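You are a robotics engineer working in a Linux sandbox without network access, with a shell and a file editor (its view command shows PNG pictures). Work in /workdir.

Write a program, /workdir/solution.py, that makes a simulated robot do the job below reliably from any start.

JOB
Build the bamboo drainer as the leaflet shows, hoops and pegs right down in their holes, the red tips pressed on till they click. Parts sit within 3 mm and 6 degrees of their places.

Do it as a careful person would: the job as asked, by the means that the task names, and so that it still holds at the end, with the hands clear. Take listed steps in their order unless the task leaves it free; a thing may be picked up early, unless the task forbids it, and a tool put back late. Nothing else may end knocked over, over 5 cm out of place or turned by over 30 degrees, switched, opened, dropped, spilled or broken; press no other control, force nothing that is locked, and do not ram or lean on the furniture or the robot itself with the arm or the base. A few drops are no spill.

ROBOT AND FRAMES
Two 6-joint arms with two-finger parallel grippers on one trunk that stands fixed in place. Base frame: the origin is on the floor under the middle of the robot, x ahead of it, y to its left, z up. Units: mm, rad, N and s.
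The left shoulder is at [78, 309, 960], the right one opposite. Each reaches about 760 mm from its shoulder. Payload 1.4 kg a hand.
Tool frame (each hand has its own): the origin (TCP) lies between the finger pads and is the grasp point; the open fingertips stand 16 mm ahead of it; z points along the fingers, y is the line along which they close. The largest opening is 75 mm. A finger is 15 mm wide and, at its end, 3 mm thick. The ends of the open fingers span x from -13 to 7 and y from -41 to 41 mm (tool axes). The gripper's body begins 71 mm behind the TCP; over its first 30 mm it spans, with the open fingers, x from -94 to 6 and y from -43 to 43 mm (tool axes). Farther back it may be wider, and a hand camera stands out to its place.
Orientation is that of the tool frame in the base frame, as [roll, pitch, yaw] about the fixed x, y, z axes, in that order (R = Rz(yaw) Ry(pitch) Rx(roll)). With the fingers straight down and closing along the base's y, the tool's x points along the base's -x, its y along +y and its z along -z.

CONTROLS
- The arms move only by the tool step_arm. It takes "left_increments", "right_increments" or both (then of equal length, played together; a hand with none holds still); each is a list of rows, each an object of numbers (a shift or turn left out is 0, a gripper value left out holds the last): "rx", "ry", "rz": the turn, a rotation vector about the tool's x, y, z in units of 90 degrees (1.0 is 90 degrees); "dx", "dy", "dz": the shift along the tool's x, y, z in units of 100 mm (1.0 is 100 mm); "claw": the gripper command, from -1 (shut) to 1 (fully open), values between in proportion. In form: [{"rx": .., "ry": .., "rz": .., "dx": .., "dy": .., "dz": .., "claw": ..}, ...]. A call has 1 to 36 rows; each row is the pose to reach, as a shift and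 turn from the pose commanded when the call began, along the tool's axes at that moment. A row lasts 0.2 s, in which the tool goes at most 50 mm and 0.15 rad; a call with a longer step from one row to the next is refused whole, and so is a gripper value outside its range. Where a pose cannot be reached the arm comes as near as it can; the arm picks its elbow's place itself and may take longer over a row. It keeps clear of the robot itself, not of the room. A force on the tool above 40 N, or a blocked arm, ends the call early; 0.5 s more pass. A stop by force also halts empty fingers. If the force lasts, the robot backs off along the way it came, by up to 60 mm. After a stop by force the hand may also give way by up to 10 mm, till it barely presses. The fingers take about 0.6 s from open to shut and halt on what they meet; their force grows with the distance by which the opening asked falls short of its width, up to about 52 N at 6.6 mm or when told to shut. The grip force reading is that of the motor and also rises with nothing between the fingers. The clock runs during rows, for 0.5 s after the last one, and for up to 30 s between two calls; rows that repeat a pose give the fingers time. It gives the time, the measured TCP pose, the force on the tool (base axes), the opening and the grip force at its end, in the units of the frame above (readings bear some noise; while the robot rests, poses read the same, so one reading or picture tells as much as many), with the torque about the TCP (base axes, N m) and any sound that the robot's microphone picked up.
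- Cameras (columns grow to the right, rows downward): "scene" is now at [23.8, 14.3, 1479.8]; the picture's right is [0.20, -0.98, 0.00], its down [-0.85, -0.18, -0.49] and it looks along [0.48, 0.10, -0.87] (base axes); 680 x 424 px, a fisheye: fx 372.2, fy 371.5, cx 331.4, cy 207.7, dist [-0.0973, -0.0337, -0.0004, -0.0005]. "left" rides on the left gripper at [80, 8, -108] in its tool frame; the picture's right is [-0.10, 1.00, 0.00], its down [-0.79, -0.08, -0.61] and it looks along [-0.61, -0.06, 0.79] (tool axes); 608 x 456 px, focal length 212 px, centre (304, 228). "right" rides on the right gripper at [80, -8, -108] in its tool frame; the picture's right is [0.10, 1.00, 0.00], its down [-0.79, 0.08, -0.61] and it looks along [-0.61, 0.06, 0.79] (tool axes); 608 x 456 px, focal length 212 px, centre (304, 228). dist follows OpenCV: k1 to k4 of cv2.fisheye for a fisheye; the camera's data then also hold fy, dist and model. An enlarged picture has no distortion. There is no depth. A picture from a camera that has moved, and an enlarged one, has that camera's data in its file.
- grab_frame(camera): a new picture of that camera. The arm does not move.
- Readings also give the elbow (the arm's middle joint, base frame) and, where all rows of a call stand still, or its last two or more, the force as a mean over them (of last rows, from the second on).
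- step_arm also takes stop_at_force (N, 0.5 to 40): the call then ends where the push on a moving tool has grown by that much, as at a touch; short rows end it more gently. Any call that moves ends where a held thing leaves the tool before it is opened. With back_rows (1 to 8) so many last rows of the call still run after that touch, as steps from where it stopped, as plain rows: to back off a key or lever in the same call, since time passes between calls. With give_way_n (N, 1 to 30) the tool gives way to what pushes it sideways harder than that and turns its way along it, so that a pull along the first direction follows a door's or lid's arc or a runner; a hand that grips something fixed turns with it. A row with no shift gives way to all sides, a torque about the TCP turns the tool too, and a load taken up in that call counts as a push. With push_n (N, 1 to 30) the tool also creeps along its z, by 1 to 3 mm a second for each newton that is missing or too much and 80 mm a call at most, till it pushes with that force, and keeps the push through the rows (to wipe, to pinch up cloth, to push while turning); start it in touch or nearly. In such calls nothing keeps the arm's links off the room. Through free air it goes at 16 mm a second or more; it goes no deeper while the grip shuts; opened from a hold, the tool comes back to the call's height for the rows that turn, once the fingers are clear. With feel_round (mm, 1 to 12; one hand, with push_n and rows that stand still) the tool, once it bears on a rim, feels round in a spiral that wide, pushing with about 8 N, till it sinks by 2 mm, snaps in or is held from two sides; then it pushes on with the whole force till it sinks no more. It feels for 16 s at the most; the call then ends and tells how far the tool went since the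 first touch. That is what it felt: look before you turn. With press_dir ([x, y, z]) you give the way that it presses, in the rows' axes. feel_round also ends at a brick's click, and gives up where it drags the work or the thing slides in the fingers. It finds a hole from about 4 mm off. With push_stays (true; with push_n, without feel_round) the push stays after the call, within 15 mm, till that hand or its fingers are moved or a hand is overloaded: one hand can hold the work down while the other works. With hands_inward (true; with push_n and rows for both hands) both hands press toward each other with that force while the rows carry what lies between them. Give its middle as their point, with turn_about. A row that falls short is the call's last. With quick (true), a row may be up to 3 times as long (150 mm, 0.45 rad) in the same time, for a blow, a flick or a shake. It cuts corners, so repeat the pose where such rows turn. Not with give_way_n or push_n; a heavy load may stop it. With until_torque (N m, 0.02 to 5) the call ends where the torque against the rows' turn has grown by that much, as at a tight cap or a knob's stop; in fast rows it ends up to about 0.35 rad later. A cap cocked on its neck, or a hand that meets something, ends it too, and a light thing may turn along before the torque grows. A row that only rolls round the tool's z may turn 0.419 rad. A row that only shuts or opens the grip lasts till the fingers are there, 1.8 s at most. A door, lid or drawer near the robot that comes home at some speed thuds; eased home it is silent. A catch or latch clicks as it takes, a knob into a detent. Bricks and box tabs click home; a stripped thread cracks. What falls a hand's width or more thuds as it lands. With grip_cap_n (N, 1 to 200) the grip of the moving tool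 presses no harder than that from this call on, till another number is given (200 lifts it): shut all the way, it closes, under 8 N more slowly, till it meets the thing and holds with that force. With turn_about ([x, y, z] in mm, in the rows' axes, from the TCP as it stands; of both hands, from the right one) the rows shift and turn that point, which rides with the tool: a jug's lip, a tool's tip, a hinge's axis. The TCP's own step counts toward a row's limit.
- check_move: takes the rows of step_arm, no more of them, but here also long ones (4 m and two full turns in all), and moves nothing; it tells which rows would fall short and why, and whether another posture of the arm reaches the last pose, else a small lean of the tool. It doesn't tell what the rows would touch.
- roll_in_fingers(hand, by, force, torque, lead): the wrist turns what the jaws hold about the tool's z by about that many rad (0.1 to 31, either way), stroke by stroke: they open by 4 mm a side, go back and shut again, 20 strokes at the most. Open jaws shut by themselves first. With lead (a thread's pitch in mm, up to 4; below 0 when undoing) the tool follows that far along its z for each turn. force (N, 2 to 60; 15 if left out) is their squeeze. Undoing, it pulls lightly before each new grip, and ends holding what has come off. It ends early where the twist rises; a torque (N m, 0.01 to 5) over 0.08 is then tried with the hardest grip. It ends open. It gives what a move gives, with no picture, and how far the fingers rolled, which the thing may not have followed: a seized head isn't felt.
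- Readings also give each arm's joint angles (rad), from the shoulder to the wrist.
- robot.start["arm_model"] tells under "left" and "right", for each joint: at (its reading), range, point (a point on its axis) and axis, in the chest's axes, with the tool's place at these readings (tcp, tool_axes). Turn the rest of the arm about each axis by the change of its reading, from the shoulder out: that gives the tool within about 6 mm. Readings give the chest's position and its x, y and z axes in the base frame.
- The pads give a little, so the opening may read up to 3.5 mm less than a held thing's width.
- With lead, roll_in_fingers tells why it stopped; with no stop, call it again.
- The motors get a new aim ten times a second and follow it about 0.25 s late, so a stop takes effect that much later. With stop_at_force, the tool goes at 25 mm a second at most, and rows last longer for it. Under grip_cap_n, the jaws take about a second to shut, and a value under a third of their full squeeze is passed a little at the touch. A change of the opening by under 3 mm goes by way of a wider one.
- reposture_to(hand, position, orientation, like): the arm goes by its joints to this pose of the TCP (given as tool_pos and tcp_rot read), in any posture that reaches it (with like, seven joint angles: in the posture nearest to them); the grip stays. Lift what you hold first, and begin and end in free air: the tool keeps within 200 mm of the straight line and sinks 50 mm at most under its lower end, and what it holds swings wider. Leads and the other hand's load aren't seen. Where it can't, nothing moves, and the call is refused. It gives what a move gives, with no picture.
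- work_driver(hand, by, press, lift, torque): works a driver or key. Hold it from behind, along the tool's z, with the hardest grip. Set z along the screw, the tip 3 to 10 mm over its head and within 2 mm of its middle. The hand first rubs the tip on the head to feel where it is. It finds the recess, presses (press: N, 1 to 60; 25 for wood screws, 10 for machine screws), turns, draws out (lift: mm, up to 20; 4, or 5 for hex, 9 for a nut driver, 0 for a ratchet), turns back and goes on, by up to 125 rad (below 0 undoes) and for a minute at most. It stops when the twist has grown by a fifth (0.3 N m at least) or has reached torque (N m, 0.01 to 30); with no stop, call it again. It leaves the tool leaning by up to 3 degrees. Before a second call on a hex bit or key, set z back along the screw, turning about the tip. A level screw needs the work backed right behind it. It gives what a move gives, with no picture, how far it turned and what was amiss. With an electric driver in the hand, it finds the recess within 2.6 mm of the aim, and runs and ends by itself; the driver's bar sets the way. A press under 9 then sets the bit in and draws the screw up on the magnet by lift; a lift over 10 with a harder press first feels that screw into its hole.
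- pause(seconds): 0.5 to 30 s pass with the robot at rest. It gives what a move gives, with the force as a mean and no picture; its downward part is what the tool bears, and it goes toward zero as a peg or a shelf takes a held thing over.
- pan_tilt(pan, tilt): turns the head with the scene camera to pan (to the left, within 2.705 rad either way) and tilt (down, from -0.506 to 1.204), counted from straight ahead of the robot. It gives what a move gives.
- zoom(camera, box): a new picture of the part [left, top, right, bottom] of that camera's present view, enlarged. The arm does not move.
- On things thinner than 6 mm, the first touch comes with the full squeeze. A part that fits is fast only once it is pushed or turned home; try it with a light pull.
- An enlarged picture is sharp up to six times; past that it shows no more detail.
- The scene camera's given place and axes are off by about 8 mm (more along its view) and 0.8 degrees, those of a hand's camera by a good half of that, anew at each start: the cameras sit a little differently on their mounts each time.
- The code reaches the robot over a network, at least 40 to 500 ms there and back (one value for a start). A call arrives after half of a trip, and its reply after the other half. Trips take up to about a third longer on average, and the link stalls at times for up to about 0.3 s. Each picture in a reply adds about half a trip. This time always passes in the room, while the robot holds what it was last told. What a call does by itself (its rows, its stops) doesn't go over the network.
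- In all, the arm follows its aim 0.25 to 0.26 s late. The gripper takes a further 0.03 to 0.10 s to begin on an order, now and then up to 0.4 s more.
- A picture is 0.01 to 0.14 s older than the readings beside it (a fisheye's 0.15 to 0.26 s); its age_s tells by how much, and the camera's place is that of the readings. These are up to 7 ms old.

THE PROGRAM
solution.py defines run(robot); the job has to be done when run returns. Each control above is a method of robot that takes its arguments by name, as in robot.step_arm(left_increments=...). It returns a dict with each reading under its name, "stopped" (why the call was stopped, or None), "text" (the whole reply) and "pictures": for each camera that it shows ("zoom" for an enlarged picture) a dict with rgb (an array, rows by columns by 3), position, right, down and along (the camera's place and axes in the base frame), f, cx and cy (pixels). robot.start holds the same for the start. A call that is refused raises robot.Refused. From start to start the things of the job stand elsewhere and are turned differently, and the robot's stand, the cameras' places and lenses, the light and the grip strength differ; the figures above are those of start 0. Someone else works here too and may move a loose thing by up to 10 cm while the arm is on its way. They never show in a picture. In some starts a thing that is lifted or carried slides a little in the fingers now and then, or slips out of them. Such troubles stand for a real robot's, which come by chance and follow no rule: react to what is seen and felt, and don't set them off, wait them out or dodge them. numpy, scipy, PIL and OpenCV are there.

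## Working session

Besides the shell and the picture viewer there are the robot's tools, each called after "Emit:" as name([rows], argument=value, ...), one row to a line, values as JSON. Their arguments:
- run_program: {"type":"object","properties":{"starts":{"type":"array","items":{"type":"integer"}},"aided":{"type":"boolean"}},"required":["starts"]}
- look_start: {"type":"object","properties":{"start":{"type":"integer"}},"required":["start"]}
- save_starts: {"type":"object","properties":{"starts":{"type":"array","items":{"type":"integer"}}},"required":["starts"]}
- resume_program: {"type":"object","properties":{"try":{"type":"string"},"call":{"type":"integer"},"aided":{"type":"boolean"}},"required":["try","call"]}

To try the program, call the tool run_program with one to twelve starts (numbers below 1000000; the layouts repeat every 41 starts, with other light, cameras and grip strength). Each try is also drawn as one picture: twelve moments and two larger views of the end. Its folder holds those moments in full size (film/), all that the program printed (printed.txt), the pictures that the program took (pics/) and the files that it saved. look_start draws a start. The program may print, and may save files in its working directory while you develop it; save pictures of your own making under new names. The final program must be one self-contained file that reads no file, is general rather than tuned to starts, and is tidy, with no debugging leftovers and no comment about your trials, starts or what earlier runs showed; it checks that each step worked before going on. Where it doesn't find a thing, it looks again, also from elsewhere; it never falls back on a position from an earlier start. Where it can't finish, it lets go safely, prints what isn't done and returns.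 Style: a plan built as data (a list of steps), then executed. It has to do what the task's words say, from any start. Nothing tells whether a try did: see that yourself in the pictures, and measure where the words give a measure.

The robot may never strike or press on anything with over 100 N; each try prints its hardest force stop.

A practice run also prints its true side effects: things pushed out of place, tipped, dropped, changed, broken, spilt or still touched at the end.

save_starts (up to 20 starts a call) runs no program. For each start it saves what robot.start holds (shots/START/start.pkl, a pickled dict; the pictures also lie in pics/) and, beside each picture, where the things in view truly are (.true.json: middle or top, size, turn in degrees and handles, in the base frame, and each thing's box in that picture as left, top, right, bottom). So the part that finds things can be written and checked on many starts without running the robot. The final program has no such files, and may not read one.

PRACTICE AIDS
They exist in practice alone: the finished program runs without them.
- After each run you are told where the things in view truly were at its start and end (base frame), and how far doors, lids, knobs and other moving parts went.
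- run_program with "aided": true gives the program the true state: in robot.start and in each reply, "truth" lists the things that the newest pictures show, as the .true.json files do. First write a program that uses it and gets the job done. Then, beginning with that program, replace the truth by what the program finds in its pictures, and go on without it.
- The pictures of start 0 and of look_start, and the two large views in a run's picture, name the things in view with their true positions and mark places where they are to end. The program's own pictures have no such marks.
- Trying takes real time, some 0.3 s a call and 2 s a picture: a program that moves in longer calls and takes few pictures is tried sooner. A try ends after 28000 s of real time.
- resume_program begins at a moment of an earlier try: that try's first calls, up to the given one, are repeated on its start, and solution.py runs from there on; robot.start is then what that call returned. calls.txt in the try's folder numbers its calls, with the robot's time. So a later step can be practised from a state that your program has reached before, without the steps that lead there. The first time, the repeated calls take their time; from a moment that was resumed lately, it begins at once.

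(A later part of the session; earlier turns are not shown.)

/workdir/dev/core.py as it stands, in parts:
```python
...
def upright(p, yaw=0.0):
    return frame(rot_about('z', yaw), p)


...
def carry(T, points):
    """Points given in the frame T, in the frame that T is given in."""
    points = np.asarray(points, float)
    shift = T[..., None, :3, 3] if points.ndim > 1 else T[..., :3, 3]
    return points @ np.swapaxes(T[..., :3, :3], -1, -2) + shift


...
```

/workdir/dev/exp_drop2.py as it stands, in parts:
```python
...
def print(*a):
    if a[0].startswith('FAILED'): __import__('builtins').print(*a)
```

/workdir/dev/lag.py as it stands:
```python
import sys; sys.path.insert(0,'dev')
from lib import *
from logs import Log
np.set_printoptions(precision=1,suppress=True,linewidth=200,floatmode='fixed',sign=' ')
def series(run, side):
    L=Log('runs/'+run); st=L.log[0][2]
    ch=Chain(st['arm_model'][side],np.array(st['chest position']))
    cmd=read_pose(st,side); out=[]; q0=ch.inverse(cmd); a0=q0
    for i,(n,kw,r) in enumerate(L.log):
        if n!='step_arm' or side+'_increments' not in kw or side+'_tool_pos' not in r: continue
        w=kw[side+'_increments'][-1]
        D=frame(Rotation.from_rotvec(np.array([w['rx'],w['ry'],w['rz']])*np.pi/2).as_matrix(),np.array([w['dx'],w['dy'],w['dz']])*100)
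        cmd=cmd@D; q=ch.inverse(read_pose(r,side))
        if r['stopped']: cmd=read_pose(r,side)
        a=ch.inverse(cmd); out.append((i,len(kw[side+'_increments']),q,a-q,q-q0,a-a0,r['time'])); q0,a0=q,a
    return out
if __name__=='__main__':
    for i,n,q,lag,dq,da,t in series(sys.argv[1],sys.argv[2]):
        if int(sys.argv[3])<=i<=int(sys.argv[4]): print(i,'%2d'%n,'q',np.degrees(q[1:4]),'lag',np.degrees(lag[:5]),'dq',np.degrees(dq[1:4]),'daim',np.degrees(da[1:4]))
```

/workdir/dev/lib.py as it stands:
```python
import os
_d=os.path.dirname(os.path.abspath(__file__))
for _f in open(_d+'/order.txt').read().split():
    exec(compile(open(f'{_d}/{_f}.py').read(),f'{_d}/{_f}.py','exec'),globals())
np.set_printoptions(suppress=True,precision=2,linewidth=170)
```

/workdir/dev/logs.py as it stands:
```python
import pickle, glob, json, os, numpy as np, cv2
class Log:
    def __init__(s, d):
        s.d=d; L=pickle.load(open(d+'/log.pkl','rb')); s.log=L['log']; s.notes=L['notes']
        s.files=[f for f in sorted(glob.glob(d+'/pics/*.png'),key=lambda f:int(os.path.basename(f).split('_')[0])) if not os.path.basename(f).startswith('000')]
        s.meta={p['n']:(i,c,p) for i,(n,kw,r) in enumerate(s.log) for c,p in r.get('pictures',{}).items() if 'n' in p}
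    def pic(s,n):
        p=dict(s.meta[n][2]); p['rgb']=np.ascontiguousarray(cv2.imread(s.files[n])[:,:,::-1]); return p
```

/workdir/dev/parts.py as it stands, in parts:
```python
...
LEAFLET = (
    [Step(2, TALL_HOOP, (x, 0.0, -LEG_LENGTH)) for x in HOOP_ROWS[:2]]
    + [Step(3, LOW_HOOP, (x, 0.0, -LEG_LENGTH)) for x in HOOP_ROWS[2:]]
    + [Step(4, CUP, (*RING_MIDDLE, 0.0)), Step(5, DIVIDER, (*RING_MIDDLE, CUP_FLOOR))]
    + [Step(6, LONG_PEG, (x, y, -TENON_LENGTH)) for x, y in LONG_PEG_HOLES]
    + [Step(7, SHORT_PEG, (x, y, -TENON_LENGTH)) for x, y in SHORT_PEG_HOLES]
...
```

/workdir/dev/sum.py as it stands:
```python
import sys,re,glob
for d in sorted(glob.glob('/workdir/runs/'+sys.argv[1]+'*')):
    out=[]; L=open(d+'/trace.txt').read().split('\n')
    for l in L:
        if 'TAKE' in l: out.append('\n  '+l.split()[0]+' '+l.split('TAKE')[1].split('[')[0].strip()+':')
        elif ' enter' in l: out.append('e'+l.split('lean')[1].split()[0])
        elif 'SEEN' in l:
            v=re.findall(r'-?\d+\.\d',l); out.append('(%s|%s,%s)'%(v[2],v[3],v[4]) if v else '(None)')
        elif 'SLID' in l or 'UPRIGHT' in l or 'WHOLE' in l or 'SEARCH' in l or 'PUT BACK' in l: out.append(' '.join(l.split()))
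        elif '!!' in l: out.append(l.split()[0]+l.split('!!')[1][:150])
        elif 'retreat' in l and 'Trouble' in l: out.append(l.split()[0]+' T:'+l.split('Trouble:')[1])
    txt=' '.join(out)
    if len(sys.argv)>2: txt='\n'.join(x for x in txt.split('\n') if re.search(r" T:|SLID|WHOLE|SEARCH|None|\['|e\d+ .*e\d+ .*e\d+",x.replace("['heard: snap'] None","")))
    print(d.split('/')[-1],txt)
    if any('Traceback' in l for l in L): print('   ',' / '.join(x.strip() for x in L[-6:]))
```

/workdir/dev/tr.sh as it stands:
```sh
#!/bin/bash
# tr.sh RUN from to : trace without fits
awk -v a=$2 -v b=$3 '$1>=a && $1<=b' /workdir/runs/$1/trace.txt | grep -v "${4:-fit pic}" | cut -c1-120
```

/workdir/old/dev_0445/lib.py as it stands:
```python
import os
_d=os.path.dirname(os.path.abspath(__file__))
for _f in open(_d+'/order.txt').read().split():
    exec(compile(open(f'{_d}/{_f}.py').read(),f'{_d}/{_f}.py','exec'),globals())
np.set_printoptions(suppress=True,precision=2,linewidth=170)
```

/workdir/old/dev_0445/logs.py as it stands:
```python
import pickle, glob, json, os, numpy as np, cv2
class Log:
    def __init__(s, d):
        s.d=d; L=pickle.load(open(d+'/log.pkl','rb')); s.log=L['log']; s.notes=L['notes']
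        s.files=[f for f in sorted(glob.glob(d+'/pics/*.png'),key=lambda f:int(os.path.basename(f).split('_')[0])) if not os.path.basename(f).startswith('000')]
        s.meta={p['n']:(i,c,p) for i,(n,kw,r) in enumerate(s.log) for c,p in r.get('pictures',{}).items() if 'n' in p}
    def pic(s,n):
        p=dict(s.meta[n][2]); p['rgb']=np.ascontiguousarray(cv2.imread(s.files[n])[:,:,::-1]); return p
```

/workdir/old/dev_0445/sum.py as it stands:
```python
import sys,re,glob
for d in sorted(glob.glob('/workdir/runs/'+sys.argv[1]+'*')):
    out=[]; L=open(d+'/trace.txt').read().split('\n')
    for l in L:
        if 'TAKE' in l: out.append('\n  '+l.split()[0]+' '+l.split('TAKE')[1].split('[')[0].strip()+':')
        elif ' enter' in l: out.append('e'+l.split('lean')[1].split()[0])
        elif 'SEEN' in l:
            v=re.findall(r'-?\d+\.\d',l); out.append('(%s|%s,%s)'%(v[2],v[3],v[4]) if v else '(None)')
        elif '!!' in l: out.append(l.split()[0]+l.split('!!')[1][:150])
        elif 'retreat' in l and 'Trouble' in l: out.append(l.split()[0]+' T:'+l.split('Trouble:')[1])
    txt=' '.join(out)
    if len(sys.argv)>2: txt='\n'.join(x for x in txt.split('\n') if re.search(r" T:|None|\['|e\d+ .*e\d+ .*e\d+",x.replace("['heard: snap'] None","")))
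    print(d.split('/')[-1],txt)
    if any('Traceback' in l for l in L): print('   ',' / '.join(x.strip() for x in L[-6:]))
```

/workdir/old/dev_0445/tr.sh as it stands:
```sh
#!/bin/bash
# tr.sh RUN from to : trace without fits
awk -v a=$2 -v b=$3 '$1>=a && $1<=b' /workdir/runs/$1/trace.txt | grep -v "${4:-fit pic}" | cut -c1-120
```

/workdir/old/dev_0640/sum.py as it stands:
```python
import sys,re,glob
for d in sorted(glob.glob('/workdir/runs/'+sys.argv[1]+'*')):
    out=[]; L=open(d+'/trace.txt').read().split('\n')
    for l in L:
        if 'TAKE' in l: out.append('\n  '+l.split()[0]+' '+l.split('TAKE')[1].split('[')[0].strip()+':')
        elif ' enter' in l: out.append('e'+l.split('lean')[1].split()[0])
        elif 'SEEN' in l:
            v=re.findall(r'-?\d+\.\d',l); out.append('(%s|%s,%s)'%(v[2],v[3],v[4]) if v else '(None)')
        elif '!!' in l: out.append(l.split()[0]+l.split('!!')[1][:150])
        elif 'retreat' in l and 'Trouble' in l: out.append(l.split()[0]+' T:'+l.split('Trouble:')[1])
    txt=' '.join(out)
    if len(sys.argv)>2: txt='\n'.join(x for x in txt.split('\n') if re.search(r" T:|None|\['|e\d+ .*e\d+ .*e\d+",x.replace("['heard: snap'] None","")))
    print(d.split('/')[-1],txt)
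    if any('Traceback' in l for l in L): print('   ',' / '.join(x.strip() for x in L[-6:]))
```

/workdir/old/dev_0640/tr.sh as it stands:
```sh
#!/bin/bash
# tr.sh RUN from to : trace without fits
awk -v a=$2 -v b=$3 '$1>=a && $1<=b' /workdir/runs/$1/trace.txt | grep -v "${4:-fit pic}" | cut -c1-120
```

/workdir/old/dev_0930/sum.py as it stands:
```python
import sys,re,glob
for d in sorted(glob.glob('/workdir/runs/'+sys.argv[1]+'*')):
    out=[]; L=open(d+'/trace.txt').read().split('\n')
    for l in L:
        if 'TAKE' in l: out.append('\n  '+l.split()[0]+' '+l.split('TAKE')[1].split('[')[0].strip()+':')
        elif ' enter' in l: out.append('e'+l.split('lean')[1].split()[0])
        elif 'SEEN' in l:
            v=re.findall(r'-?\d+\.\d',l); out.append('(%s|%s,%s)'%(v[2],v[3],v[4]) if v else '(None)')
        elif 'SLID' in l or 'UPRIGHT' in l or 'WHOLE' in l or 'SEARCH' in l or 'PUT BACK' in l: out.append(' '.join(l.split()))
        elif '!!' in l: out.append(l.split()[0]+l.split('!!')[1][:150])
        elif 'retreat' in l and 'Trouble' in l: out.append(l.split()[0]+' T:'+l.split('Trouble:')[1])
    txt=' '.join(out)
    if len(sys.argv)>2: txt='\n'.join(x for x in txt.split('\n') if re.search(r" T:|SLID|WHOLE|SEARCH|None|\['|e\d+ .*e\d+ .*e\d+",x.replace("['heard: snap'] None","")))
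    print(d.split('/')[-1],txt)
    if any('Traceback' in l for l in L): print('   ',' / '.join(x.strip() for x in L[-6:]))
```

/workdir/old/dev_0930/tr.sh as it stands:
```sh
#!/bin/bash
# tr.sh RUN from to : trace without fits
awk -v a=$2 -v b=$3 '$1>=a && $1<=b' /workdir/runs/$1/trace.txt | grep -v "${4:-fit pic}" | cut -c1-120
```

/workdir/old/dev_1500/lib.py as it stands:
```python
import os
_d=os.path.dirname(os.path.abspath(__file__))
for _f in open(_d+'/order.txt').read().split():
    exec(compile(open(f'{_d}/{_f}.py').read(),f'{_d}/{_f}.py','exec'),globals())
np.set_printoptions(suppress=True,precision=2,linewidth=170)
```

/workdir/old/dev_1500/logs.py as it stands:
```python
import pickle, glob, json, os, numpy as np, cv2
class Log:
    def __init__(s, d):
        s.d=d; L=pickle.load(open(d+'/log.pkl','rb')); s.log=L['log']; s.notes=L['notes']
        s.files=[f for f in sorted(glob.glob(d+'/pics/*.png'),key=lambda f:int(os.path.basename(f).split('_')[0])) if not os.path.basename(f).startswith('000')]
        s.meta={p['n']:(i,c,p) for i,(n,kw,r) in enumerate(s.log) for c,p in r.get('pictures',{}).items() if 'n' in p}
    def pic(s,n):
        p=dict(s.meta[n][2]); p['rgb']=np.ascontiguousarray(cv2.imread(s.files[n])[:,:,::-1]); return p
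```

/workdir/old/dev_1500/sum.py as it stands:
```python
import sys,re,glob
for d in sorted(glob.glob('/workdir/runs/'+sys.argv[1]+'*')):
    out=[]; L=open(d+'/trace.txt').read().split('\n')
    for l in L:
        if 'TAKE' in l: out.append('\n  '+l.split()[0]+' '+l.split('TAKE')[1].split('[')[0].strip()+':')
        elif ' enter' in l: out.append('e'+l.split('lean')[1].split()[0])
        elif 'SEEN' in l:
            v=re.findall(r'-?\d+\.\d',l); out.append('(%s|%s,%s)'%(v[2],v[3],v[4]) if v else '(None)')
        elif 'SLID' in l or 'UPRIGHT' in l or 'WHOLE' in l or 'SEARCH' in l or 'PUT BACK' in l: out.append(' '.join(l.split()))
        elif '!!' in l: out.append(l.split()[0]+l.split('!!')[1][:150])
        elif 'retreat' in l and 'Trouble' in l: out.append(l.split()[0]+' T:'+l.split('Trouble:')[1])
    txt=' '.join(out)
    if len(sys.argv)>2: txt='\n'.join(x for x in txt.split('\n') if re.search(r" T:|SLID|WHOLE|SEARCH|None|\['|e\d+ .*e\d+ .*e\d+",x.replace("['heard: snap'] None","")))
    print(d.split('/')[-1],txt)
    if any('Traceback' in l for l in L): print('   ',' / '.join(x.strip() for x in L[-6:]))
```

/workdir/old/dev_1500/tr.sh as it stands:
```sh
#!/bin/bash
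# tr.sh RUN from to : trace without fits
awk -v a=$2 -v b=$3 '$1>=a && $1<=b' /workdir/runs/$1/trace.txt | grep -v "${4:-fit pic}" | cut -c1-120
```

```bash
cd /workdir; bash dev/tr.sh 031_start94 94 470 | grep -v -E 'slack|settle| go |bear 0|look' | cut -c1-130 | head -130
```

```text
 94 TAKE tall hoop [422 257 808] lean 59 left 
102   opening 4.5 grip 53.2
105 FIT [-138.2 0.0 -18.0] base [0.0 0.0 1.0]
111  enter lean 58 [-0.8 -0.7 27.8][0.0 0.4 0.2]
121   wriggle [0.3 -1.0 18.4][-0.5 -0.3 -0.3] F [-4 2 -1]
121   corr [-0.9 0.3 1.1] bias [0.0 0.0 0.0]
124   bear 3.0 [-1.2 3.3 16.3][0.8 0.2 0.1] F [0 -0 2]
126  enter lean 58 [-0.1 3.8 17.6][0.6 0.4 0.0]
140   wriggle [0.9 -5.4 14.3][-1.0 -0.4 -0.2] F [2 -1 0]
140   corr [1.7 -0.5 -2.2] bias [-0.9 0.3 1.1]
142   bear 3.0 [1.4 -2.4 11.9][-0.3 -0.6 -0.1] F [3 -3 3]
143   bear 3.0 [1.3 -2.6 12.3][-0.3 -0.6 -0.1] F [8 -6 1]
145  enter lean 59 [-2.2 0.4 25.4][-0.1 -0.1 -0.1]
166   wriggle [2.9 -3.0 17.0][-0.3 -0.6 0.0] F [-2 1 0]
166   corr [0.0 -0.0 -0.0] bias [0.8 -0.3 -1.1]
168   bear 3.0 [2.4 -2.9 14.8][-0.5 -0.8 -0.1] F [2 -2 4]
169   bear 3.0 [2.4 -2.7 15.2][-0.5 -0.8 -0.2] F [1 -1 3]
171  enter lean 61 [-1.3 1.1 25.0][0.3 0.3 -0.2]
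187   wriggle [-1.2 -3.8 17.1][-0.7 -0.6 -0.5] F [-2 2 -1]
187   corr [-0.1 0.0 0.1] bias [0.8 -0.3 -1.1]
189   bear 3.0 [-0.8 -1.0 15.4][0.0 0.1 -0.3] F [-0 0 4]
190   bear 3.0 [-0.5 -1.1 15.1][-0.1 0.0 -0.3] F [-4 4 5]
192  enter lean 62 [-0.2 -0.8 26.4][-0.3 -0.2 -0.0]
201   wriggle [1.1 -5.5 15.0][-0.8 -0.5 -0.4] F [-4 4 0]
201   corr [1.3 -0.3 -1.6] bias [0.7 -0.2 -1.0]
203   bear 3.0 [2.7 -4.0 12.7][-0.8 -0.6 -0.2] F [-5 2 3]
204   bear 3.0 [1.5 -5.3 13.5][-0.8 -0.6 -0.2] F [7 -6 2]
206  enter lean 62 [-0.5 -1.5 31.6][-0.4 -0.1 -0.0]
223   wriggle [2.4 -1.4 19.1][-0.7 -0.9 -0.2] F [2 -2 0]
223   corr [-1.4 0.3 1.6] bias [2.1 -0.5 -2.6]
225   bear 3.0 [0.5 -0.7 16.6][-0.4 -0.5 -0.4] F [-3 3 3]
226   bear 3.0 [0.4 -1.2 16.5][-0.4 -0.4 -0.3] F [-5 4 4]
228  enter lean 66 [5.2 0.4 28.8][-0.3 -0.6 0.3]
238   wriggle [-1.4 -5.0 18.2][-0.4 -0.5 -0.5] F [1 -1 1]
238   corr [-0.8 0.2 1.0] bias [0.6 -0.3 -0.9]
241   bear 3.0 [-0.8 -1.5 14.6][0.1 -0.2 -0.3] F [-1 -0 4]
242   bear 3.0 [-0.8 -1.7 14.5][-0.0 -0.2 -0.3] F [1 -0 4]
244  enter lean 66 [1.1 -1.5 29.9][-0.3 -0.2 0.0]
255   wriggle [7.1 -2.1 15.7][-0.8 -0.5 0.0] F [0 0 1]
255   corr [0.9 -0.2 -1.0] bias [-0.2 -0.1 0.0]
257   bear 3.0 [4.6 -4.5 14.3][-1.3 -0.9 -0.0] F [5 -4 3]
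258   bear 3.0 [4.1 -3.9 14.2][-1.2 -0.8 -0.1] F [3 -4 2]
260  enter lean 68 [7.3 -2.1 37.8][-1.4 -1.2 0.6]
271   wriggle [-2.3 -1.6 12.2][-0.1 -0.2 0.0] F [-2 2 0]
271   corr [0.0 -0.0 -0.0] bias [0.7 -0.3 -1.0]
277   bear 3.0 [-0.9 -0.5 -2.9][-0.0 -0.0 -0.3] F [-3 3 5]
278   bear 3.0 [-0.8 -0.4 -3.2][-0.0 -0.0 -0.4] F [-6 3 4]
279   bear 6.0 [-1.4 -0.5 -4.8][0.3 0.2 -0.4] F [-6 3 7]
280   bear 6.0 [-1.2 -0.7 -5.0][0.2 0.1 -0.4] F [-6 5 8]
284  SEEN tall hoop [0.1 0.4 0.9][0.3 0.2 0.2]
285   opening 24.4 grip 0.0
287  SEEN tall hoop [0.1 0.5 -0.8][1.9 0.1 -0.1]
287  UPRIGHT
294   opening 5.0 grip 0.0
295   opening 23.3 grip 0.0
296   REBASE [0.1 0.5 1.4 3.6 -0.1 0.8]
297  SEEN tall hoop [0.1 -0.4 -0.6][-3.5 -0.5 -0.0]
297  UPRIGHT
304   opening 5.7 grip 0.1
305   opening 22.8 grip 0.1
306   REBASE [0.3 1.4 0.2 3.6 0.4 0.5]
307  SEEN tall hoop [0.2 -0.5 -0.7][-4.4 -1.0 -0.1]
307  UPRIGHT
310   !! ['stopped in row 5 (left hand): the arm was blocked (hand on something outside); the commanded pose is now the 
310  retreat Trouble: stopped in row 5 (left hand): the arm was blocked (hand on something outside)
313   REBASE [3.4 -0.0 4.8 -3.6 -4.3 2.4]
317 TAKE tall hoop [548 -219 812] lean 15 right 
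323   opening 4.8 grip 53.2
326 FIT [-138.2 0.0 -18.0] base [0.0 0.0 1.0]
332  enter lean 14 [-5.1 -0.3 27.6][-0.2 0.8 -0.2]
341   wriggle [3.3 -0.8 16.7][0.3 -0.9 -0.5] F [3 0 0]
341   corr [0.1 0.0 -0.2] bias [0.0 0.0 0.0]
343   bear 3.0 [2.4 0.6 11.1][0.2 -0.3 -0.2] F [0 -1 1]
344   bear 3.0 [2.2 0.7 8.2][0.2 -0.3 -0.2] F [3 0 1]
345   bear 3.0 [2.1 0.3 5.8][0.2 -0.3 -0.2] F [5 1 2]
346   bear 3.0 [1.8 0.4 4.7][0.2 -0.3 -0.2] F [1 1 1]
347   bear 3.0 [2.1 0.7 4.2][0.2 -0.3 -0.2] F [2 1 2]
348   bear 6.0 [1.0 0.7 0.7][0.1 -0.1 -0.1] F [1 -0 3]
349   bear 6.0 [1.0 0.8 0.3][0.1 -0.1 -0.1] F [0 0 5]
353  SEEN tall hoop [-0.1 -0.1 -0.0][-0.2 0.7 0.3]
354   opening 24.0 grip 0.0
356  SEEN tall hoop [-0.0 0.3 -0.6][1.7 0.3 0.0]
356  UPRIGHT
361   opening 5.7 grip 1.5
362   opening 23.8 grip 0.0
364  SEEN tall hoop [-0.1 0.5 -0.2][2.6 0.5 -0.0]
364  UPRIGHT
368   opening 5.9 grip 2.5
369   opening 23.7 grip 0.1
371  SEEN tall hoop [-0.0 0.0 -0.6][-0.1 0.1 -0.2]
376 TAKE tall hoop [425 169 808] lean 50 left 
387   opening 4.8 grip 53.3
390 FIT [-106.2 0.0 -18.0] base [0.0 0.0 1.0]
391   REBASE [0.2 1.0 -2.5 0.7 0.4 0.1]
396  enter lean 50 [-1.9 -1.0 35.1][-0.0 0.4 0.1]
406   wriggle [0.8 1.3 6.1][0.0 0.1 0.3] F [-4 4 -1]
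406   corr [0.0 -0.0 -0.0] bias [0.0 0.0 0.0]
408   bear 3.0 [-1.4 4.1 -1.3][0.8 0.5 0.0] F [1 0 2]
409   bear 3.0 [-1.1 2.3 -1.9][0.5 0.3 -0.1] F [2 -2 3]
410   bear 6.0 [-1.1 -1.1 -3.8][0.0 0.1 -0.4] F [1 -1 6]
411   bear 6.0 [1.8 -2.9 -4.5][-0.6 -0.3 -0.2] F [-1 1 8]
416  SEEN tall hoop [0.2 0.6 0.6][1.5 -0.3 -0.1]
417   opening 23.7 grip 0.1
419  SEEN tall hoop [-0.1 0.4 -0.6][2.6 0.5 0.0]
419  UPRIGHT
423   opening 5.6 grip 3.0
424   opening 23.6 grip 0.1
426  SEEN tall hoop [-0.1 0.4 -0.5][2.6 0.4 0.0]
426  UPRIGHT
432   opening 6.1 grip 1.1
433   opening 23.5 grip 0.2
435  SEEN tall hoop [-0.0 -0.4 -0.2][-2.1 -0.0 0.0]
435  UPRIGHT
438   opening 6.1 grip 0.8
439   opening 23.9 grip 0.0
441  SEEN tall hoop [-0.0 -0.1 -0.7][-0.2 0.1 0.0]
447 TAKE low hoop [423 213 790] lean 46 left 
458   opening 4.2 grip 52.7
459   REBASE [0.7 -0.1 -2.1 2.9 0.3 1.6]
461 FIT [-74.2 0.0 -18.0] base [0.0 0.0 1.0]
462   REBASE [-0.2 -1.6 3.9 -2.8 -0.1 -0.7]
467  enter lean 46 [-0.7 -0.8 36.3][0.0 -0.0 -0.0]
```

```bash
cd /workdir; bash dev/tr.sh 031_start85 668 765 | grep -v -E 'slack|settle| go |bear 0' | cut -c1-130 | head -60
```

```text
672 TAKE red tip [416 -368 778] lean 5 right 
678  retreat Trouble: the hand does not see the red tip where it was
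681  SEARCH red tip 130.0 Arm False
687  SEARCH red tip 130.0 Bench False
691  SEARCH red tip 240.0 Bench False
691  SEARCH red tip 130.0 Bench [503 -368 778][1.0 0.1 0.0]
691 TAKE red tip [503 -368 778] lean 8 right TUMBLED [1.0 0.1 0.0]
702   opening 16.6 grip 49.7
705 FIT [4.7 -47.9 69.0] base [0.0 0.0 1.0]
707   look  ERR [-1.4 1.1 -0.9] tilt true 0 mine 0
709   look  ERR [0.7 -0.1 -0.9] tilt true 1 mine 1
711   look  ERR [0.5 0.0 -0.9] tilt true 1 mine 1
711  enter lean 80 [-0.2 0.7 22.6][0.3 0.2 0.1]
713   look [0.0 -0.0 16.9][0.1 -0.5 0.1] ERR [1.4 0.3 0.5] tilt true 1 mine 1
715   wriggle [3.1 2.2 6.2][1.4 -0.9 -0.3] F [-2 -2 1]
715   corr [-1.0 -0.0 -0.3] bias [0.0 0.0 0.0]
717   bear 3.0 [0.9 2.7 3.8][0.8 -0.4 0.1] F [1 1 3]
718   bear 3.0 [1.0 2.4 3.7][0.6 -0.5 0.0] F [0 -1 4]
719   bear 6.0 [-0.0 1.5 1.4][-0.0 0.0 0.3] F [0 1 6]
720   bear 6.0 [0.5 1.1 1.6][-0.1 0.0 0.2] F [-0 0 7]
721   !! ['heard: snap'] None
721   bear 9.0 [-2.5 0.4 -3.2][-0.7 0.8 0.5] F [1 0 9]
723   opening 35.5 grip 0.1
728 TAKE red tip [381 -366 778] lean 0 right 
736   opening 16.5 grip 49.8
739 FIT [71.7 -47.9 69.0] base [0.0 0.0 1.0]
742   look  ERR [2.1 -0.2 -1.3] tilt true 1 mine 0
744   look  ERR [1.9 -0.0 -0.7] tilt true 1 mine 0
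746   look  ERR [1.5 -0.4 -1.3] tilt true 1 mine 1
746  enter lean 1 [1.1 0.4 22.1][0.1 -0.4 0.1]
748   look [-0.3 -0.1 16.3][-0.1 -0.8 0.4] ERR [0.9 0.1 -1.1] tilt true 1 mine 0
750   wriggle [4.1 0.8 4.4][0.2 -1.0 0.0] F [-1 -1 2]
750   corr [-0.9 0.8 -2.2] bias [0.0 0.0 0.0]
752   bear 3.0 [1.2 0.2 2.8][0.2 -0.3 -0.0] F [2 2 6]
753   bear 3.0 [0.9 0.3 2.7][0.2 -0.3 0.1] F [-1 0 7]
754   bear 6.0 [0.2 0.0 1.0][-0.1 -0.0 0.1] F [-1 -0 9]
755   bear 6.0 [0.1 0.0 0.9][-0.1 -0.0 0.1] F [-0 -0 9]
756   !! ['heard: snap'] None
756   bear 9.0 [-1.6 -0.6 -3.5][-0.1 0.4 0.1] F [0 0 11]
759   opening 35.6 grip 0.0
```

```bash
cd /workdir; bash dev/tr.sh 031_start94 105 275 | grep -E 'look|enter|wriggle|settle' | cut -c1-120 | head -90
```

```text
107   look  ERR [-3.5 -1.6 -2.3] tilt true 6 mine 6
109   look  ERR [-3.1 -1.1 -2.4] tilt true 2 mine 2
111   look  ERR [-1.6 -1.4 -1.6] tilt true 2 mine 2
111  enter lean 58 [-0.8 -0.7 27.8][0.0 0.4 0.2]
113   settle True [-0.5 0.4 -1.9][0.3 0.2 0.1]
114   look [-0.8 0.3 22.8][0.3 0.5 0.1] ERR [-1.3 -0.6 -1.6] tilt true 1 mine 1
118   settle False [0.4 -0.7 -2.4][0.0 0.2 0.1]
121   wriggle [0.3 -1.0 18.4][-0.5 -0.3 -0.3] F [-4 2 -1]
126  enter lean 58 [-0.1 3.8 17.6][0.6 0.4 0.0]
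129   settle True [-0.2 -0.0 -0.2][-0.2 0.5 -0.1]
130   look [-2.8 -1.3 24.1][-0.2 0.9 -0.7] ERR [-0.9 -0.6 -2.1] tilt true 2 mine 2
133   settle True [0.7 0.5 -0.6][0.2 0.3 -0.1]
134   look [0.4 0.2 24.5][0.1 0.4 -0.3] ERR [-1.1 -1.3 -1.7] tilt true 1 mine 1
137   settle True [-0.0 0.5 -1.7][0.1 0.4 -0.2]
140   wriggle [0.9 -5.4 14.3][-1.0 -0.4 -0.2] F [2 -1 0]
145  enter lean 59 [-2.2 0.4 25.4][-0.1 -0.1 -0.1]
149   settle True [-0.7 -0.7 1.2][-0.2 -0.4 -0.2]
151   look [-3.1 3.7 27.8][1.6 0.9 -1.9] ERR [-1.4 -0.8 -1.7] tilt true 2 mine 2
156   settle False [-1.6 1.6 -3.2][0.8 1.0 0.1]
157   look [-1.6 2.7 21.8][0.8 1.2 0.1] ERR [-2.5 -1.0 -0.6] tilt true 2 mine 2
158   settle True [-0.0 -0.6 0.4][0.0 0.6 -0.1]
159   look [1.1 -0.0 24.7][0.0 0.6 -0.2] ERR [-1.4 -0.9 -0.7] tilt true 1 mine 1
163   settle False [-0.9 0.2 -0.7][-0.3 0.5 -0.3]
166   wriggle [2.9 -3.0 17.0][-0.3 -0.6 0.0] F [-2 1 0]
171  enter lean 61 [-1.3 1.1 25.0][0.3 0.3 -0.2]
173   settle True [-0.5 0.7 1.8][-0.1 0.0 0.1]
174   look [-2.0 0.3 26.8][0.1 0.4 -0.5] ERR [-0.7 -0.6 -1.6] tilt true 1 mine 1
179   settle False [0.5 0.6 0.2][-0.2 -0.0 0.2]
180   look [0.1 0.4 25.6][-0.2 0.1 -0.0] ERR [-1.0 -0.2 -1.8] tilt true 1 mine 1
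183   settle True [0.5 0.4 -1.4][-0.5 0.1 0.0]
187   wriggle [-1.2 -3.8 17.1][-0.7 -0.6 -0.5] F [-2 2 -1]
192  enter lean 62 [-0.2 -0.8 26.4][-0.3 -0.2 -0.0]
192   settle True [-0.2 -0.8 1.4][-0.3 -0.2 -0.0]
193   look [-1.4 -1.1 26.0][-0.3 0.1 -0.6] ERR [-1.4 -0.7 -1.3] tilt true 1 mine 1
197   settle False [1.9 -1.8 4.5][-0.8 -0.2 -0.1]
201   wriggle [1.1 -5.5 15.0][-0.8 -0.5 -0.4] F [-4 4 0]
206  enter lean 62 [-0.5 -1.5 31.6][-0.4 -0.1 -0.0]
211   settle False [0.0 -0.2 0.9][-0.6 -0.6 -0.1]
213   look [-4.1 6.3 26.7][2.9 1.0 -2.0] ERR [-1.0 -0.7 -1.3] tilt true 3 mine 3
216   settle True [-0.4 0.3 -1.6][0.5 0.5 -0.1]
217   look [0.4 1.3 24.7][0.5 0.5 -0.2] ERR [-0.9 -0.3 -1.2] tilt true 1 mine 1
221   settle False [0.8 -0.7 -0.1][-0.0 0.1 0.1]
223   wriggle [2.4 -1.4 19.1][-0.7 -0.9 -0.2] F [2 -2 0]
228  enter lean 66 [5.2 0.4 28.8][-0.3 -0.6 0.3]
231   settle True [0.0 -0.1 1.4][-0.5 0.5 0.1]
232   look [-0.1 1.1 25.4][-0.3 0.7 -0.2] ERR [-1.6 -0.4 -0.9] tilt true 1 mine 1
236   settle False [-1.3 1.1 -0.8][-0.3 -0.2 0.1]
238   wriggle [-1.4 -5.0 18.2][-0.4 -0.5 -0.5] F [1 -1 1]
244  enter lean 66 [1.1 -1.5 29.9][-0.3 -0.2 0.0]
247   settle True [-0.6 0.2 1.7][-0.3 -0.2 0.0]
248   look [-2.3 -1.3 26.7][-0.2 0.0 -0.3] ERR [-1.3 -0.7 -1.7] tilt true 1 mine 0
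249   settle True [0.1 0.6 0.5][-0.1 -0.4 0.5]
250   look [0.2 0.2 26.0][-0.1 -0.4 0.4] ERR [-1.2 -0.3 -1.3] tilt true 0 mine 0
253   settle True [0.1 -0.4 1.1][-0.1 -0.4 0.0]
255   wriggle [7.1 -2.1 15.7][-0.8 -0.5 0.0] F [0 0 1]
260  enter lean 68 [7.3 -2.1 37.8][-1.4 -1.2 0.6]
264   settle True [-0.5 -0.0 -1.2][0.0 -0.3 0.0]
265   look [-0.9 0.4 23.9][0.2 -0.0 -0.3] ERR [-4.2 -3.6 -2.4] tilt true 1 mine 0
269   settle False [-0.1 0.6 -1.8][0.2 0.6 -0.1]
271   wriggle [-2.3 -1.6 12.2][-0.1 -0.2 0.0] F [-2 2 0]
```

```bash
cd /workdir; cat dev/tries.py | head -40; python3 dev/tries.py 02[6-8] 031 2>&1 | tail -30
```

```text
import sys,glob,re,collections
R=collections.defaultdict(list)
for a in sys.argv[1:]:
  for d in sorted(glob.glob('runs/'+a+'*')):
    k=None
    for l in open(d+'/trace.txt'):
        if 'TAKE' in l: k=l.split('TAKE')[1].split('[')[0].strip(); R[k].append(0)
        elif ' enter' in l: R[k][-1]+=1
for k,v in R.items(): print(k,sorted(collections.Counter(v).items()))
tall hoop [(1, 57), (2, 11), (3, 3), (4, 1), (9, 1)]
low hoop [(1, 63), (2, 8), (3, 1), (6, 1)]
cup [(0, 3), (1, 36)]
divider [(1, 32), (2, 3), (4, 1)]
long peg [(1, 56), (2, 13), (3, 2), (4, 1)]
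short peg [(1, 50), (2, 14), (3, 6), (5, 2), (7, 2), (11, 1), (12, 1)]
red tip [(0, 7), (1, 128), (2, 6), (3, 1)]
```

```bash
cd /workdir; cat > dev/final.py <<'E'
"""True end state against the leaflet, from the last truths in an aided log."""
import sys,glob; sys.path.insert(0,'dev')
from lib import *
from logs import Log
NAME={'tall hoop':'tall plate hoop','low hoop':'low plate hoop','cup':'cutlery cup','divider':'cup divider','long peg':'long cup peg','short peg':'short cup peg','red tip':'peg tip'}
for a in sys.argv[1:]:
  for d in sorted(glob.glob('runs/'+a+'*')):
    L=Log(d); truths=[r['truth'] for n,k,r in L.log if r.get('truth')]
    b=[x for t in truths for x in t if x['name']=='drainer base'][-1]
    B=upright(np.array(b['centre'])+[0,0,7],np.radians(b['turn'] if 'turn' in b else b['turned']))
    out=[]
    for s in LEAFLET:
        want=carry(B,np.array(s.spot)+[0,0,s.kind.height/2]); got=None
        for t in truths[::-1]:
            c=[x for x in t if x['name']==NAME[s.kind.name] and np.linalg.norm(np.array(x['centre'])-want)<14]
            if c: got=c[0]; break
        if got is None: out.append('  --  '); continue
        e=np.array(got['centre'])-want
        out.append('%.1f/%d'%(np.linalg.norm(e[:2]),got.get('tilt',0))+('!z%.0f'%e[2] if abs(e[2])>2.2 else ''))
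    print(d[5:].ljust(13),' '.join(out))
E
python3 - <<'E'
import sys; sys.path.insert(0,'dev')
from logs import Log
L=Log('runs/031_start94'); t=[r['truth'] for n,k,r in L.log if r.get('truth')]
print(t[-1][:3])
E
python3 dev/final.py 031 028
```

```text
[{'name': 'drainer base', 'centre': [529.0, -75.0, 758.0], 'size': [330.0, 170.0, 37.0], 'yaw': 99.0, 'tilt': 0, 'foot_top_z': [740.0, 777.0]}, {'name': 'tall plate hoop', 'centre': [552.0, -211.0, 805.0], 'size': [6.0, 98.0, 116.0], 'yaw': -81.0, 'tilt': 0, 'foot_top_z': [747.0, 863.0]}, {'name': 'tall plate hoop', 'centre': [546.0, -180.0, 805.0], 'size': [6.0, 98.0, 116.0], 'yaw': -81.0, 'tilt': 0, 'foot_top_z': [747.0, 863.0]}]Traceback (most recent call last):
  File "/workdir/dev/final.py", line 10, in <module>
    B=upright(np.array(b['centre'])+[0,0,7],np.radians(b['turn'] if 'turn' in b else b['turned']))
                                                                                     ~^^^^^^^^^^
KeyError: 'turned'
```

```bash
cd /workdir; python3 dev/sum.py 02[678] | grep -E '^0|(e[0-9]+ .*){5}' | cut -c1-200 | grep -B1 -E '^  '
```

```text
027_start13 
  462 short peg: e1 485 T: the hand does not see the base where it was e1 503 T: the hand does not see the base where it was 506 PUT BACK e1 (1.7|1.6,0.4) (1.5|1.5,0.3) e0 (2.0|1.7,0.2) e1 (1.7|2.0,0.
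  999 short peg: e1 1022 T: the hand does not see the base where it was e2 e1 1060 T: the hand does not see the base where it was 1063 PUT BACK e0 (1.8|1.7,0.6) (1.6|1.5,0.3) e0 (1.3|1.3,0.7) (1.2|0.4
  1121 short peg: e2 1143 T: the hand does not see the base where it was e1 1161 T: the hand does not see the base where it was 1164 PUT BACK e0 (1.8|1.7,0.5) (1.6|1.4,0.2) e1 (2.1|1.4,0.6) (1.7|1.2,0
  1299 short peg: e1 1319 T: the hand does not see the base where it was e1 1333 T: the hand does not see the base where it was 1336 PUT BACK e0 (2.1|2.1,0.6) (1.8|1.8,0.2) e1 (1.5|1.3,0.4) e1 e1 e1 (
027_start14 
  522 short peg: 537 SLID [3.7 3.2 -0.2][-1.3 2.0 -0.0] sup 0.88 e44 e44 (2.0|0.9,-1.2) 585 ['stopped in row 4 (right hand): the arm was blocked; the commanded pose is now the measured one'] stopped i
--
028_start58 
  210 low hoop: e26 e27 e27 e27 e29 e28 (2.6|0.2,0.4) (0.2|-0.0,-0.1) 
```

```bash
cd /workdir; sed -i "s/b\['turn'\] if 'turn' in b else b\['turned'\]/b['yaw']/" dev/final.py; python3 dev/final.py 031 028 027
```

```text
031_start100  0.5/0 1.9/3 0.9/0 0.6/0 0.9/0 0.7/0 0.4/0 1.2/0 0.3/0 0.6/0 0.4/0 0.4/1 0.3/0 0.6/1
031_start101  1.2/0 0.6/0 0.9/0 0.2/0 1.0/0 1.8/0 1.1/0 1.4/0 0.5/0 0.1/0 0.3/1 1.4/0 0.5/1 0.1/0
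031_start82   1.0/0 0.8/0 0.6/0 0.7/0 2.1/0 2.1/0 0.6/0 0.8/0 0.3/0 1.5/0 0.6/0 0.8/0 0.3/0 1.5/0
031_start85   0.8/0 0.8/0 0.5/0 0.1/0 1.9/0 1.9/0 1.0/0 0.9/0 0.4/0 0.9/0 1.0/0 0.9/1 0.4/2 0.9/0
031_start86   0.8/0 0.3/0 0.6/0 0.8/0 2.0/0 1.8/0 0.6/0 0.5/0 0.8/0 1.6/0 0.6/1 0.5/0 0.8/0 1.6/1
031_start87   1.0/0 2.8/3 1.1/0 0.6/0 1.9/0 1.8/0 0.4/0 0.7/0 0.4/0 0.3/0 0.4/0 0.7/0 0.4/0 0.3/0
031_start89   0.2/0 0.6/0 1.0/0 0.2/0 0.5/0 0.5/0 0.4/0 0.7/0 0.1/0 0.5/0 0.4/0 0.7/0 0.1/1 0.5/0
031_start91   0.2/0 0.6/0 0.4/0 0.2/0 1.1/0 2.1/0 0.2/0 1.2/0 0.8/0 0.8/0 0.2/0 1.2/0 0.8/1 0.8/0
031_start94   1.5/0 0.4/0 0.5/0 0.5/0 1.6/0 0.8/0 0.5/0 0.7/0 1.0/0 1.3/0 0.5/1 0.7/0 1.0/1 1.3/0
031_start96   1.1/0 1.4/0 0.6/0 0.8/0 1.9/0 0.8/0 0.8/0 0.6/0 1.6/0 1.3/0 0.8/1 0.6/0 1.6/1 1.3/1
031_start98   0.8/0 1.6/0 1.0/0 0.7/0 0.6/0 1.5/0 1.0/0 0.5/0 0.5/0 0.3/0 0.6/0 0.8/1 0.5/0 0.3/0
031_start99   1.0/0 1.2/0 0.9/0 0.3/0 0.5/0 1.1/0 0.6/0 0.6/0 0.2/0 0.2/0 0.6/0 0.6/1 0.2/0 0.2/0
028_start13   3.0/3 1.0/0 1.0/0 0.5/0 0.9/0 2.1/0 0.4/0 1.1/0 0.5/0 0.8/0 0.4/0 1.1/0 0.5/0 0.8/0
028_start41   2.6/3 1.5/1 0.6/0 0.3/0 1.1/0 0.8/0 1.3/0 0.8/0 0.3/0 1.5/0 1.3/0 0.8/0 0.3/0 1.5/1
028_start44   0.8/0 0.2/0 0.5/0 0.1/0 1.4/0 2.8/0 1.0/0 0.9/0 0.4/0 0.9/0 1.0/0 0.9/0 0.4/0 0.9/0
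028_start45   0.8/0 0.3/0 0.6/0 0.6/0 0.9/0 0.9/0 0.4/0 0.5/0 0.8/0 1.0/0 0.4/0 0.5/0 0.8/1 1.0/0
028_start46   1.0/0 0.9/0 1.1/0 0.6/0 0.9/0 1.5/0 0.4/0 0.3/0 0.6/0 0.3/0 0.4/1 0.3/1   --   0.3/0
028_start48   1.2/0 0.6/0 0.1/0 0.2/0 2.0/0 2.0/0 0.6/0 0.7/0 0.9/0 1.1/0 0.6/0 0.7/0 0.9/0 1.1/0
028_start49   0.4/0 0.3/0 0.1/0 0.2/0 2.3/0 3.3/0 1.0/0 1.5/0 0.5/0 1.2/0 1.0/0 1.5/0 0.5/0 1.2/0
028_start50   0.2/0 0.6/0 0.4/0 0.2/0 1.4/0 1.4/0 0.2/0 1.2/0 0.8/0 0.8/0 0.2/0 1.2/0 0.8/0 0.8/0
028_start55   2.2/3 0.4/0 0.6/0 0.8/0 1.0/0 0.7/0 1.0/0 0.6/0   --     --     --     --     --     --  
028_start57   0.8/0 0.6/0 1.0/0 0.7/0 0.6/0 2.4/0 0.9/0 0.5/0 0.5/0 0.3/0 0.9/0 0.5/0 0.5/0 0.3/0
028_start58   2.3/1 0.9/0 0.3/0 0.7/0 0.5/0 1.1/0 1.2/0 0.6/0 1.1/0 0.2/0 1.2/0 0.6/0 1.1/0 0.2/0
028_start59   1.7/2 0.8/0 0.9/0 0.4/0 1.5/0 1.2/0 0.4/0 0.6/0 0.3/0 0.6/0 0.4/0 0.6/0 0.3/0 0.6/1
027_start1    0.6/0 0.1/0 0.6/0 0.4/0 1.7/0 2.1/0 0.5/0 1.0/0 0.8/0 0.8/0 0.5/1 1.0/0 0.8/0 0.8/1
027_start11   3.2/3 2.9/3 0.9/0 0.3/0 1.1/0 1.4/0 0.9/0 1.3/0 1.1/0 0.5/0 0.9/2 1.3/0 1.1/0 0.5/0
027_start13   2.3/3 0.5/0 2.0/2 1.7/2 0.9/0 1.9/0 0.4/0 0.5/0   --     --     --     --     --     --  
027_start14   0.2/0 0.4/0 0.4/0 0.2/0 1.8/0 0.8/0 0.7/0 0.6/0 0.6/0 0.8/0 0.7/1 0.6/1 0.6/1 0.8/3
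027_start15   2.2/2 2.2/3 0.2/0 0.1/0 1.7/0 1.7/0 1.0/0 1.4/0 1.2/0 0.3/0 1.0/0 1.4/0 1.2/0 0.3/0
027_start17   2.2/3 1.2/0 0.3/0 1.1/0 1.1/0 0.5/0 0.6/0 1.0/0 0.2/0 0.2/0 0.6/0 1.0/0 0.2/0 0.2/0
027_start18   1.7/1 2.9/3 0.3/0 0.6/0 1.3/0 0.3/0 0.4/0 0.4/0 0.3/0 0.6/0 0.4/1 0.4/0 0.3/0 0.6/0
027_start19   1.2/0 2.1/3 0.9/0 0.2/0 1.8/0 2.7/0 1.1/0 0.8/0 0.5/0 1.0/0 1.1/0 0.8/1 0.5/0 1.0/0
027_start2    1.7/3 0.6/0 0.8/0 1.1/0 1.4/0 2.6/0 0.9/0 1.2/0 0.4/0 0.7/0 0.9/0 1.2/1 0.4/0 0.7/0
027_start6    0.5/0 0.4/0 0.7/0 0.6/0 1.8/0 2.2/0 0.6/0 0.6/0 0.7/0 0.7/0 0.6/0 0.6/0 0.7/0 0.7/0
```

```bash
cd /workdir; python3 dev/lag.py 031_start94 left 280 314; bash dev/tr.sh 031_start94 284 312 xxx | grep -E 'fit pic|settle' | cut -c1-120
```

```text
280 13 q [  68.4  -33.0 -104.4] lag [ 0.0 -0.5  0.2 -0.3  0.4] dq [-0.2  0.1 -0.8] daim [-4.9 -1.4 -6.6]
281  3 q [  67.7  -32.3 -104.1] lag [-0.0 -1.7  0.2  0.2  1.2] dq [-0.7  0.6  0.3] daim [-1.8  0.6  0.8]
282  2 q [  67.8  -32.3 -104.0] lag [-0.1 -1.7  0.2  0.5  1.4] dq [ 0.0 -0.0  0.1] daim [ 0.0  0.0  0.4]
284  4 q [  67.8  -32.4 -103.9] lag [ 0.0 -1.7  0.3  0.4  0.7] dq [ 0.0 -0.1  0.1] daim [ 0.0  0.0  0.0]
285  6 q [  59.0  -18.7 -108.8] lag [ 0.2 -1.3  0.6 -0.9  0.0] dq [-8.7 13.7 -5.0] daim [-8.3 14.0 -6.2]
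287  6 q [  66.5  -32.6 -104.9] lag [ 0.1  1.3  0.0  1.1  0.5] dq [  7.5 -13.9   3.9] daim [ 10.2 -14.4   5.9]
288  5 q [  66.5  -32.4 -104.9] lag [ 0.1  2.2  1.1  1.7  0.8] dq [-0.0  0.1  0.0] daim [ 0.8  1.2  0.6]
289  5 q [  66.7  -32.3 -105.5] lag [ 0.3  3.0  1.5  2.9  1.2] dq [ 0.2  0.1 -0.6] daim [ 1.0  0.6  0.6]
290  5 q [  67.0  -32.0 -106.8] lag [ 0.2  3.4  1.9  3.9  2.0] dq [ 0.3  0.3 -1.3] daim [ 0.7  0.6 -0.3]
291  4 q [  67.1  -31.6 -107.8] lag [ 0.2  3.3  1.8  4.1  1.9] dq [ 0.1  0.4 -1.0] daim [ 0.1  0.3 -0.8]
292  4 q [  67.1  -31.1 -109.0] lag [ 0.2  3.1  1.7  4.7  1.7] dq [ 0.0  0.5 -1.2] daim [-0.3  0.4 -0.6]
293  4 q [  67.6  -31.1 -108.1] lag [ 0.1  2.6  1.7  3.7  1.6] dq [ 0.5  0.0  1.0] daim [ 0.0  0.0  0.0]
294  4 q [  67.7  -31.2 -110.4] lag [ 0.3  2.5  1.7  6.1  2.1] dq [ 0.0 -0.0 -2.3] daim [ 0.0  0.0  0.0]
295  7 q [  60.9  -17.2 -118.6] lag [ 0.3 -0.2  1.7  3.3 -0.3] dq [-6.8 13.9 -8.2] daim [ -9.5  13.9 -10.9]
297 11 q [  65.9  -31.5 -104.2] lag [ 0.2  3.1  1.1  3.7  1.6] dq [  5.0 -14.3  14.5] daim [  8.3 -14.9  14.8]
298  5 q [  66.1  -31.7 -104.4] lag [ 0.3  4.0  1.7  3.7  3.1] dq [ 0.2 -0.1 -0.2] daim [ 1.1  0.4 -0.3]
299  5 q [  66.5  -31.0 -106.6] lag [ 0.4  4.7  2.3  5.7  4.3] dq [ 0.3  0.6 -2.2] daim [ 1.0  1.3 -0.1]
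300  5 q [  66.9  -30.8 -108.2] lag [ 0.4  4.8  2.6  6.3  4.1] dq [ 0.5  0.2 -1.7] daim [ 0.6  0.5 -1.1]
301  5 q [  67.0  -30.3 -109.5] lag [ 1.0  4.9  2.2  6.5  3.1] dq [ 0.1  0.4 -1.2] daim [ 0.1  0.1 -1.1]
302  5 q [  67.3  -30.3 -110.5] lag [ 0.9  4.5  2.6  6.6  4.1] dq [ 0.3  0.0 -1.0] daim [-0.1  0.4 -0.8]
303  4 q [  67.4  -29.7 -110.1] lag [ 0.9  4.3  2.0  6.3  2.6] dq [ 0.2  0.6  0.3] daim [ 0.0  0.0  0.0]
304  4 q [  67.4  -29.8 -111.8] lag [ 1.0  4.4  2.1  7.9  3.2] dq [-0.1 -0.1 -1.6] daim [ 0.0  0.0  0.0]
305  7 q [  61.7  -17.4 -120.2] lag [ 0.6  1.0  2.5  6.5  0.1] dq [-5.6 12.3 -8.4] daim [-9.1 12.8 -9.8]
307 12 q [  65.9  -30.9 -105.0] lag [ 0.6  4.7  1.3  7.6  2.0] dq [  4.1 -13.5  15.2] daim [  7.8 -14.7  16.3]
308  5 q [  66.3  -31.4 -105.1] lag [ 0.7  5.3  2.3  7.5  3.8] dq [ 0.5 -0.5 -0.1] daim [ 1.1  0.5 -0.2]
309  5 q [  66.1  -30.9 -108.1] lag [ 0.0  0.0  0.0  0.0  0.0] dq [-0.2  0.5 -3.0] daim [ -5.5  -1.8 -10.5]
310  7 q [ 64.1 -33.8 -99.9] lag [ 0.1 -2.2  0.0 -1.2 -0.5] dq [-2.1 -2.9  8.2] daim [-4.3 -2.8  7.0]
311 36 q [ -9.0 -14.9 -17.5] lag [ 2.7 -0.5  4.7 -3.1 -3.6] dq [-73.1  18.9  82.3] daim [-71.3  23.5  80.5]
312  8 q [-15.8 -13.1  -9.3] lag [ 3.5 -0.7  5.1 -3.4 -4.0] dq [-6.8  1.8  8.2] daim [-7.0  2.3  7.9]
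313  3 q [-13.9  -8.9 -10.5] lag [ 2.4  0.9  4.9 -4.5 -3.7] dq [ 1.9  4.2 -1.2] daim [ 3.5  3.9 -2.4]
284    fit pic 73 solids 13 sup 0.89 n 29 moved [0.2 -0.3 -0.3][0.1 -0.1 -0.1]
284    fit pic 73 solids 13 sup 0.93 n 155 moved [0.1 0.3 0.9][0.3 0.2 0.2]
287    fit pic 74 solids 13 sup 0.93 n 48 moved [0.0 -0.2 -0.2][0.1 0.0 0.2]
287    fit pic 74 solids 13 sup 0.91 n 147 moved [0.1 0.2 -0.8][1.9 0.1 -0.1]
293   settle False [2.4 -5.9 18.1][-3.6 -3.2 0.1]
297    fit pic 75 solids 13 sup 0.86 n 51 moved [-0.9 0.1 -2.2][0.2 -0.0 -0.1]
297    fit pic 75 solids 13 sup 0.93 n 115 moved [0.0 0.2 -0.6][-3.5 -0.5 -0.0]
303   settle False [-1.4 -8.3 17.6][-4.4 -3.2 -0.9]
307    fit pic 76 solids 13 sup 0.85 n 45 moved [0.5 0.6 -1.6][0.0 0.2 0.1]
307    fit pic 76 solids 13 sup 0.94 n 115 moved [0.0 0.2 -0.7][-4.4 -1.0 -0.1]
```

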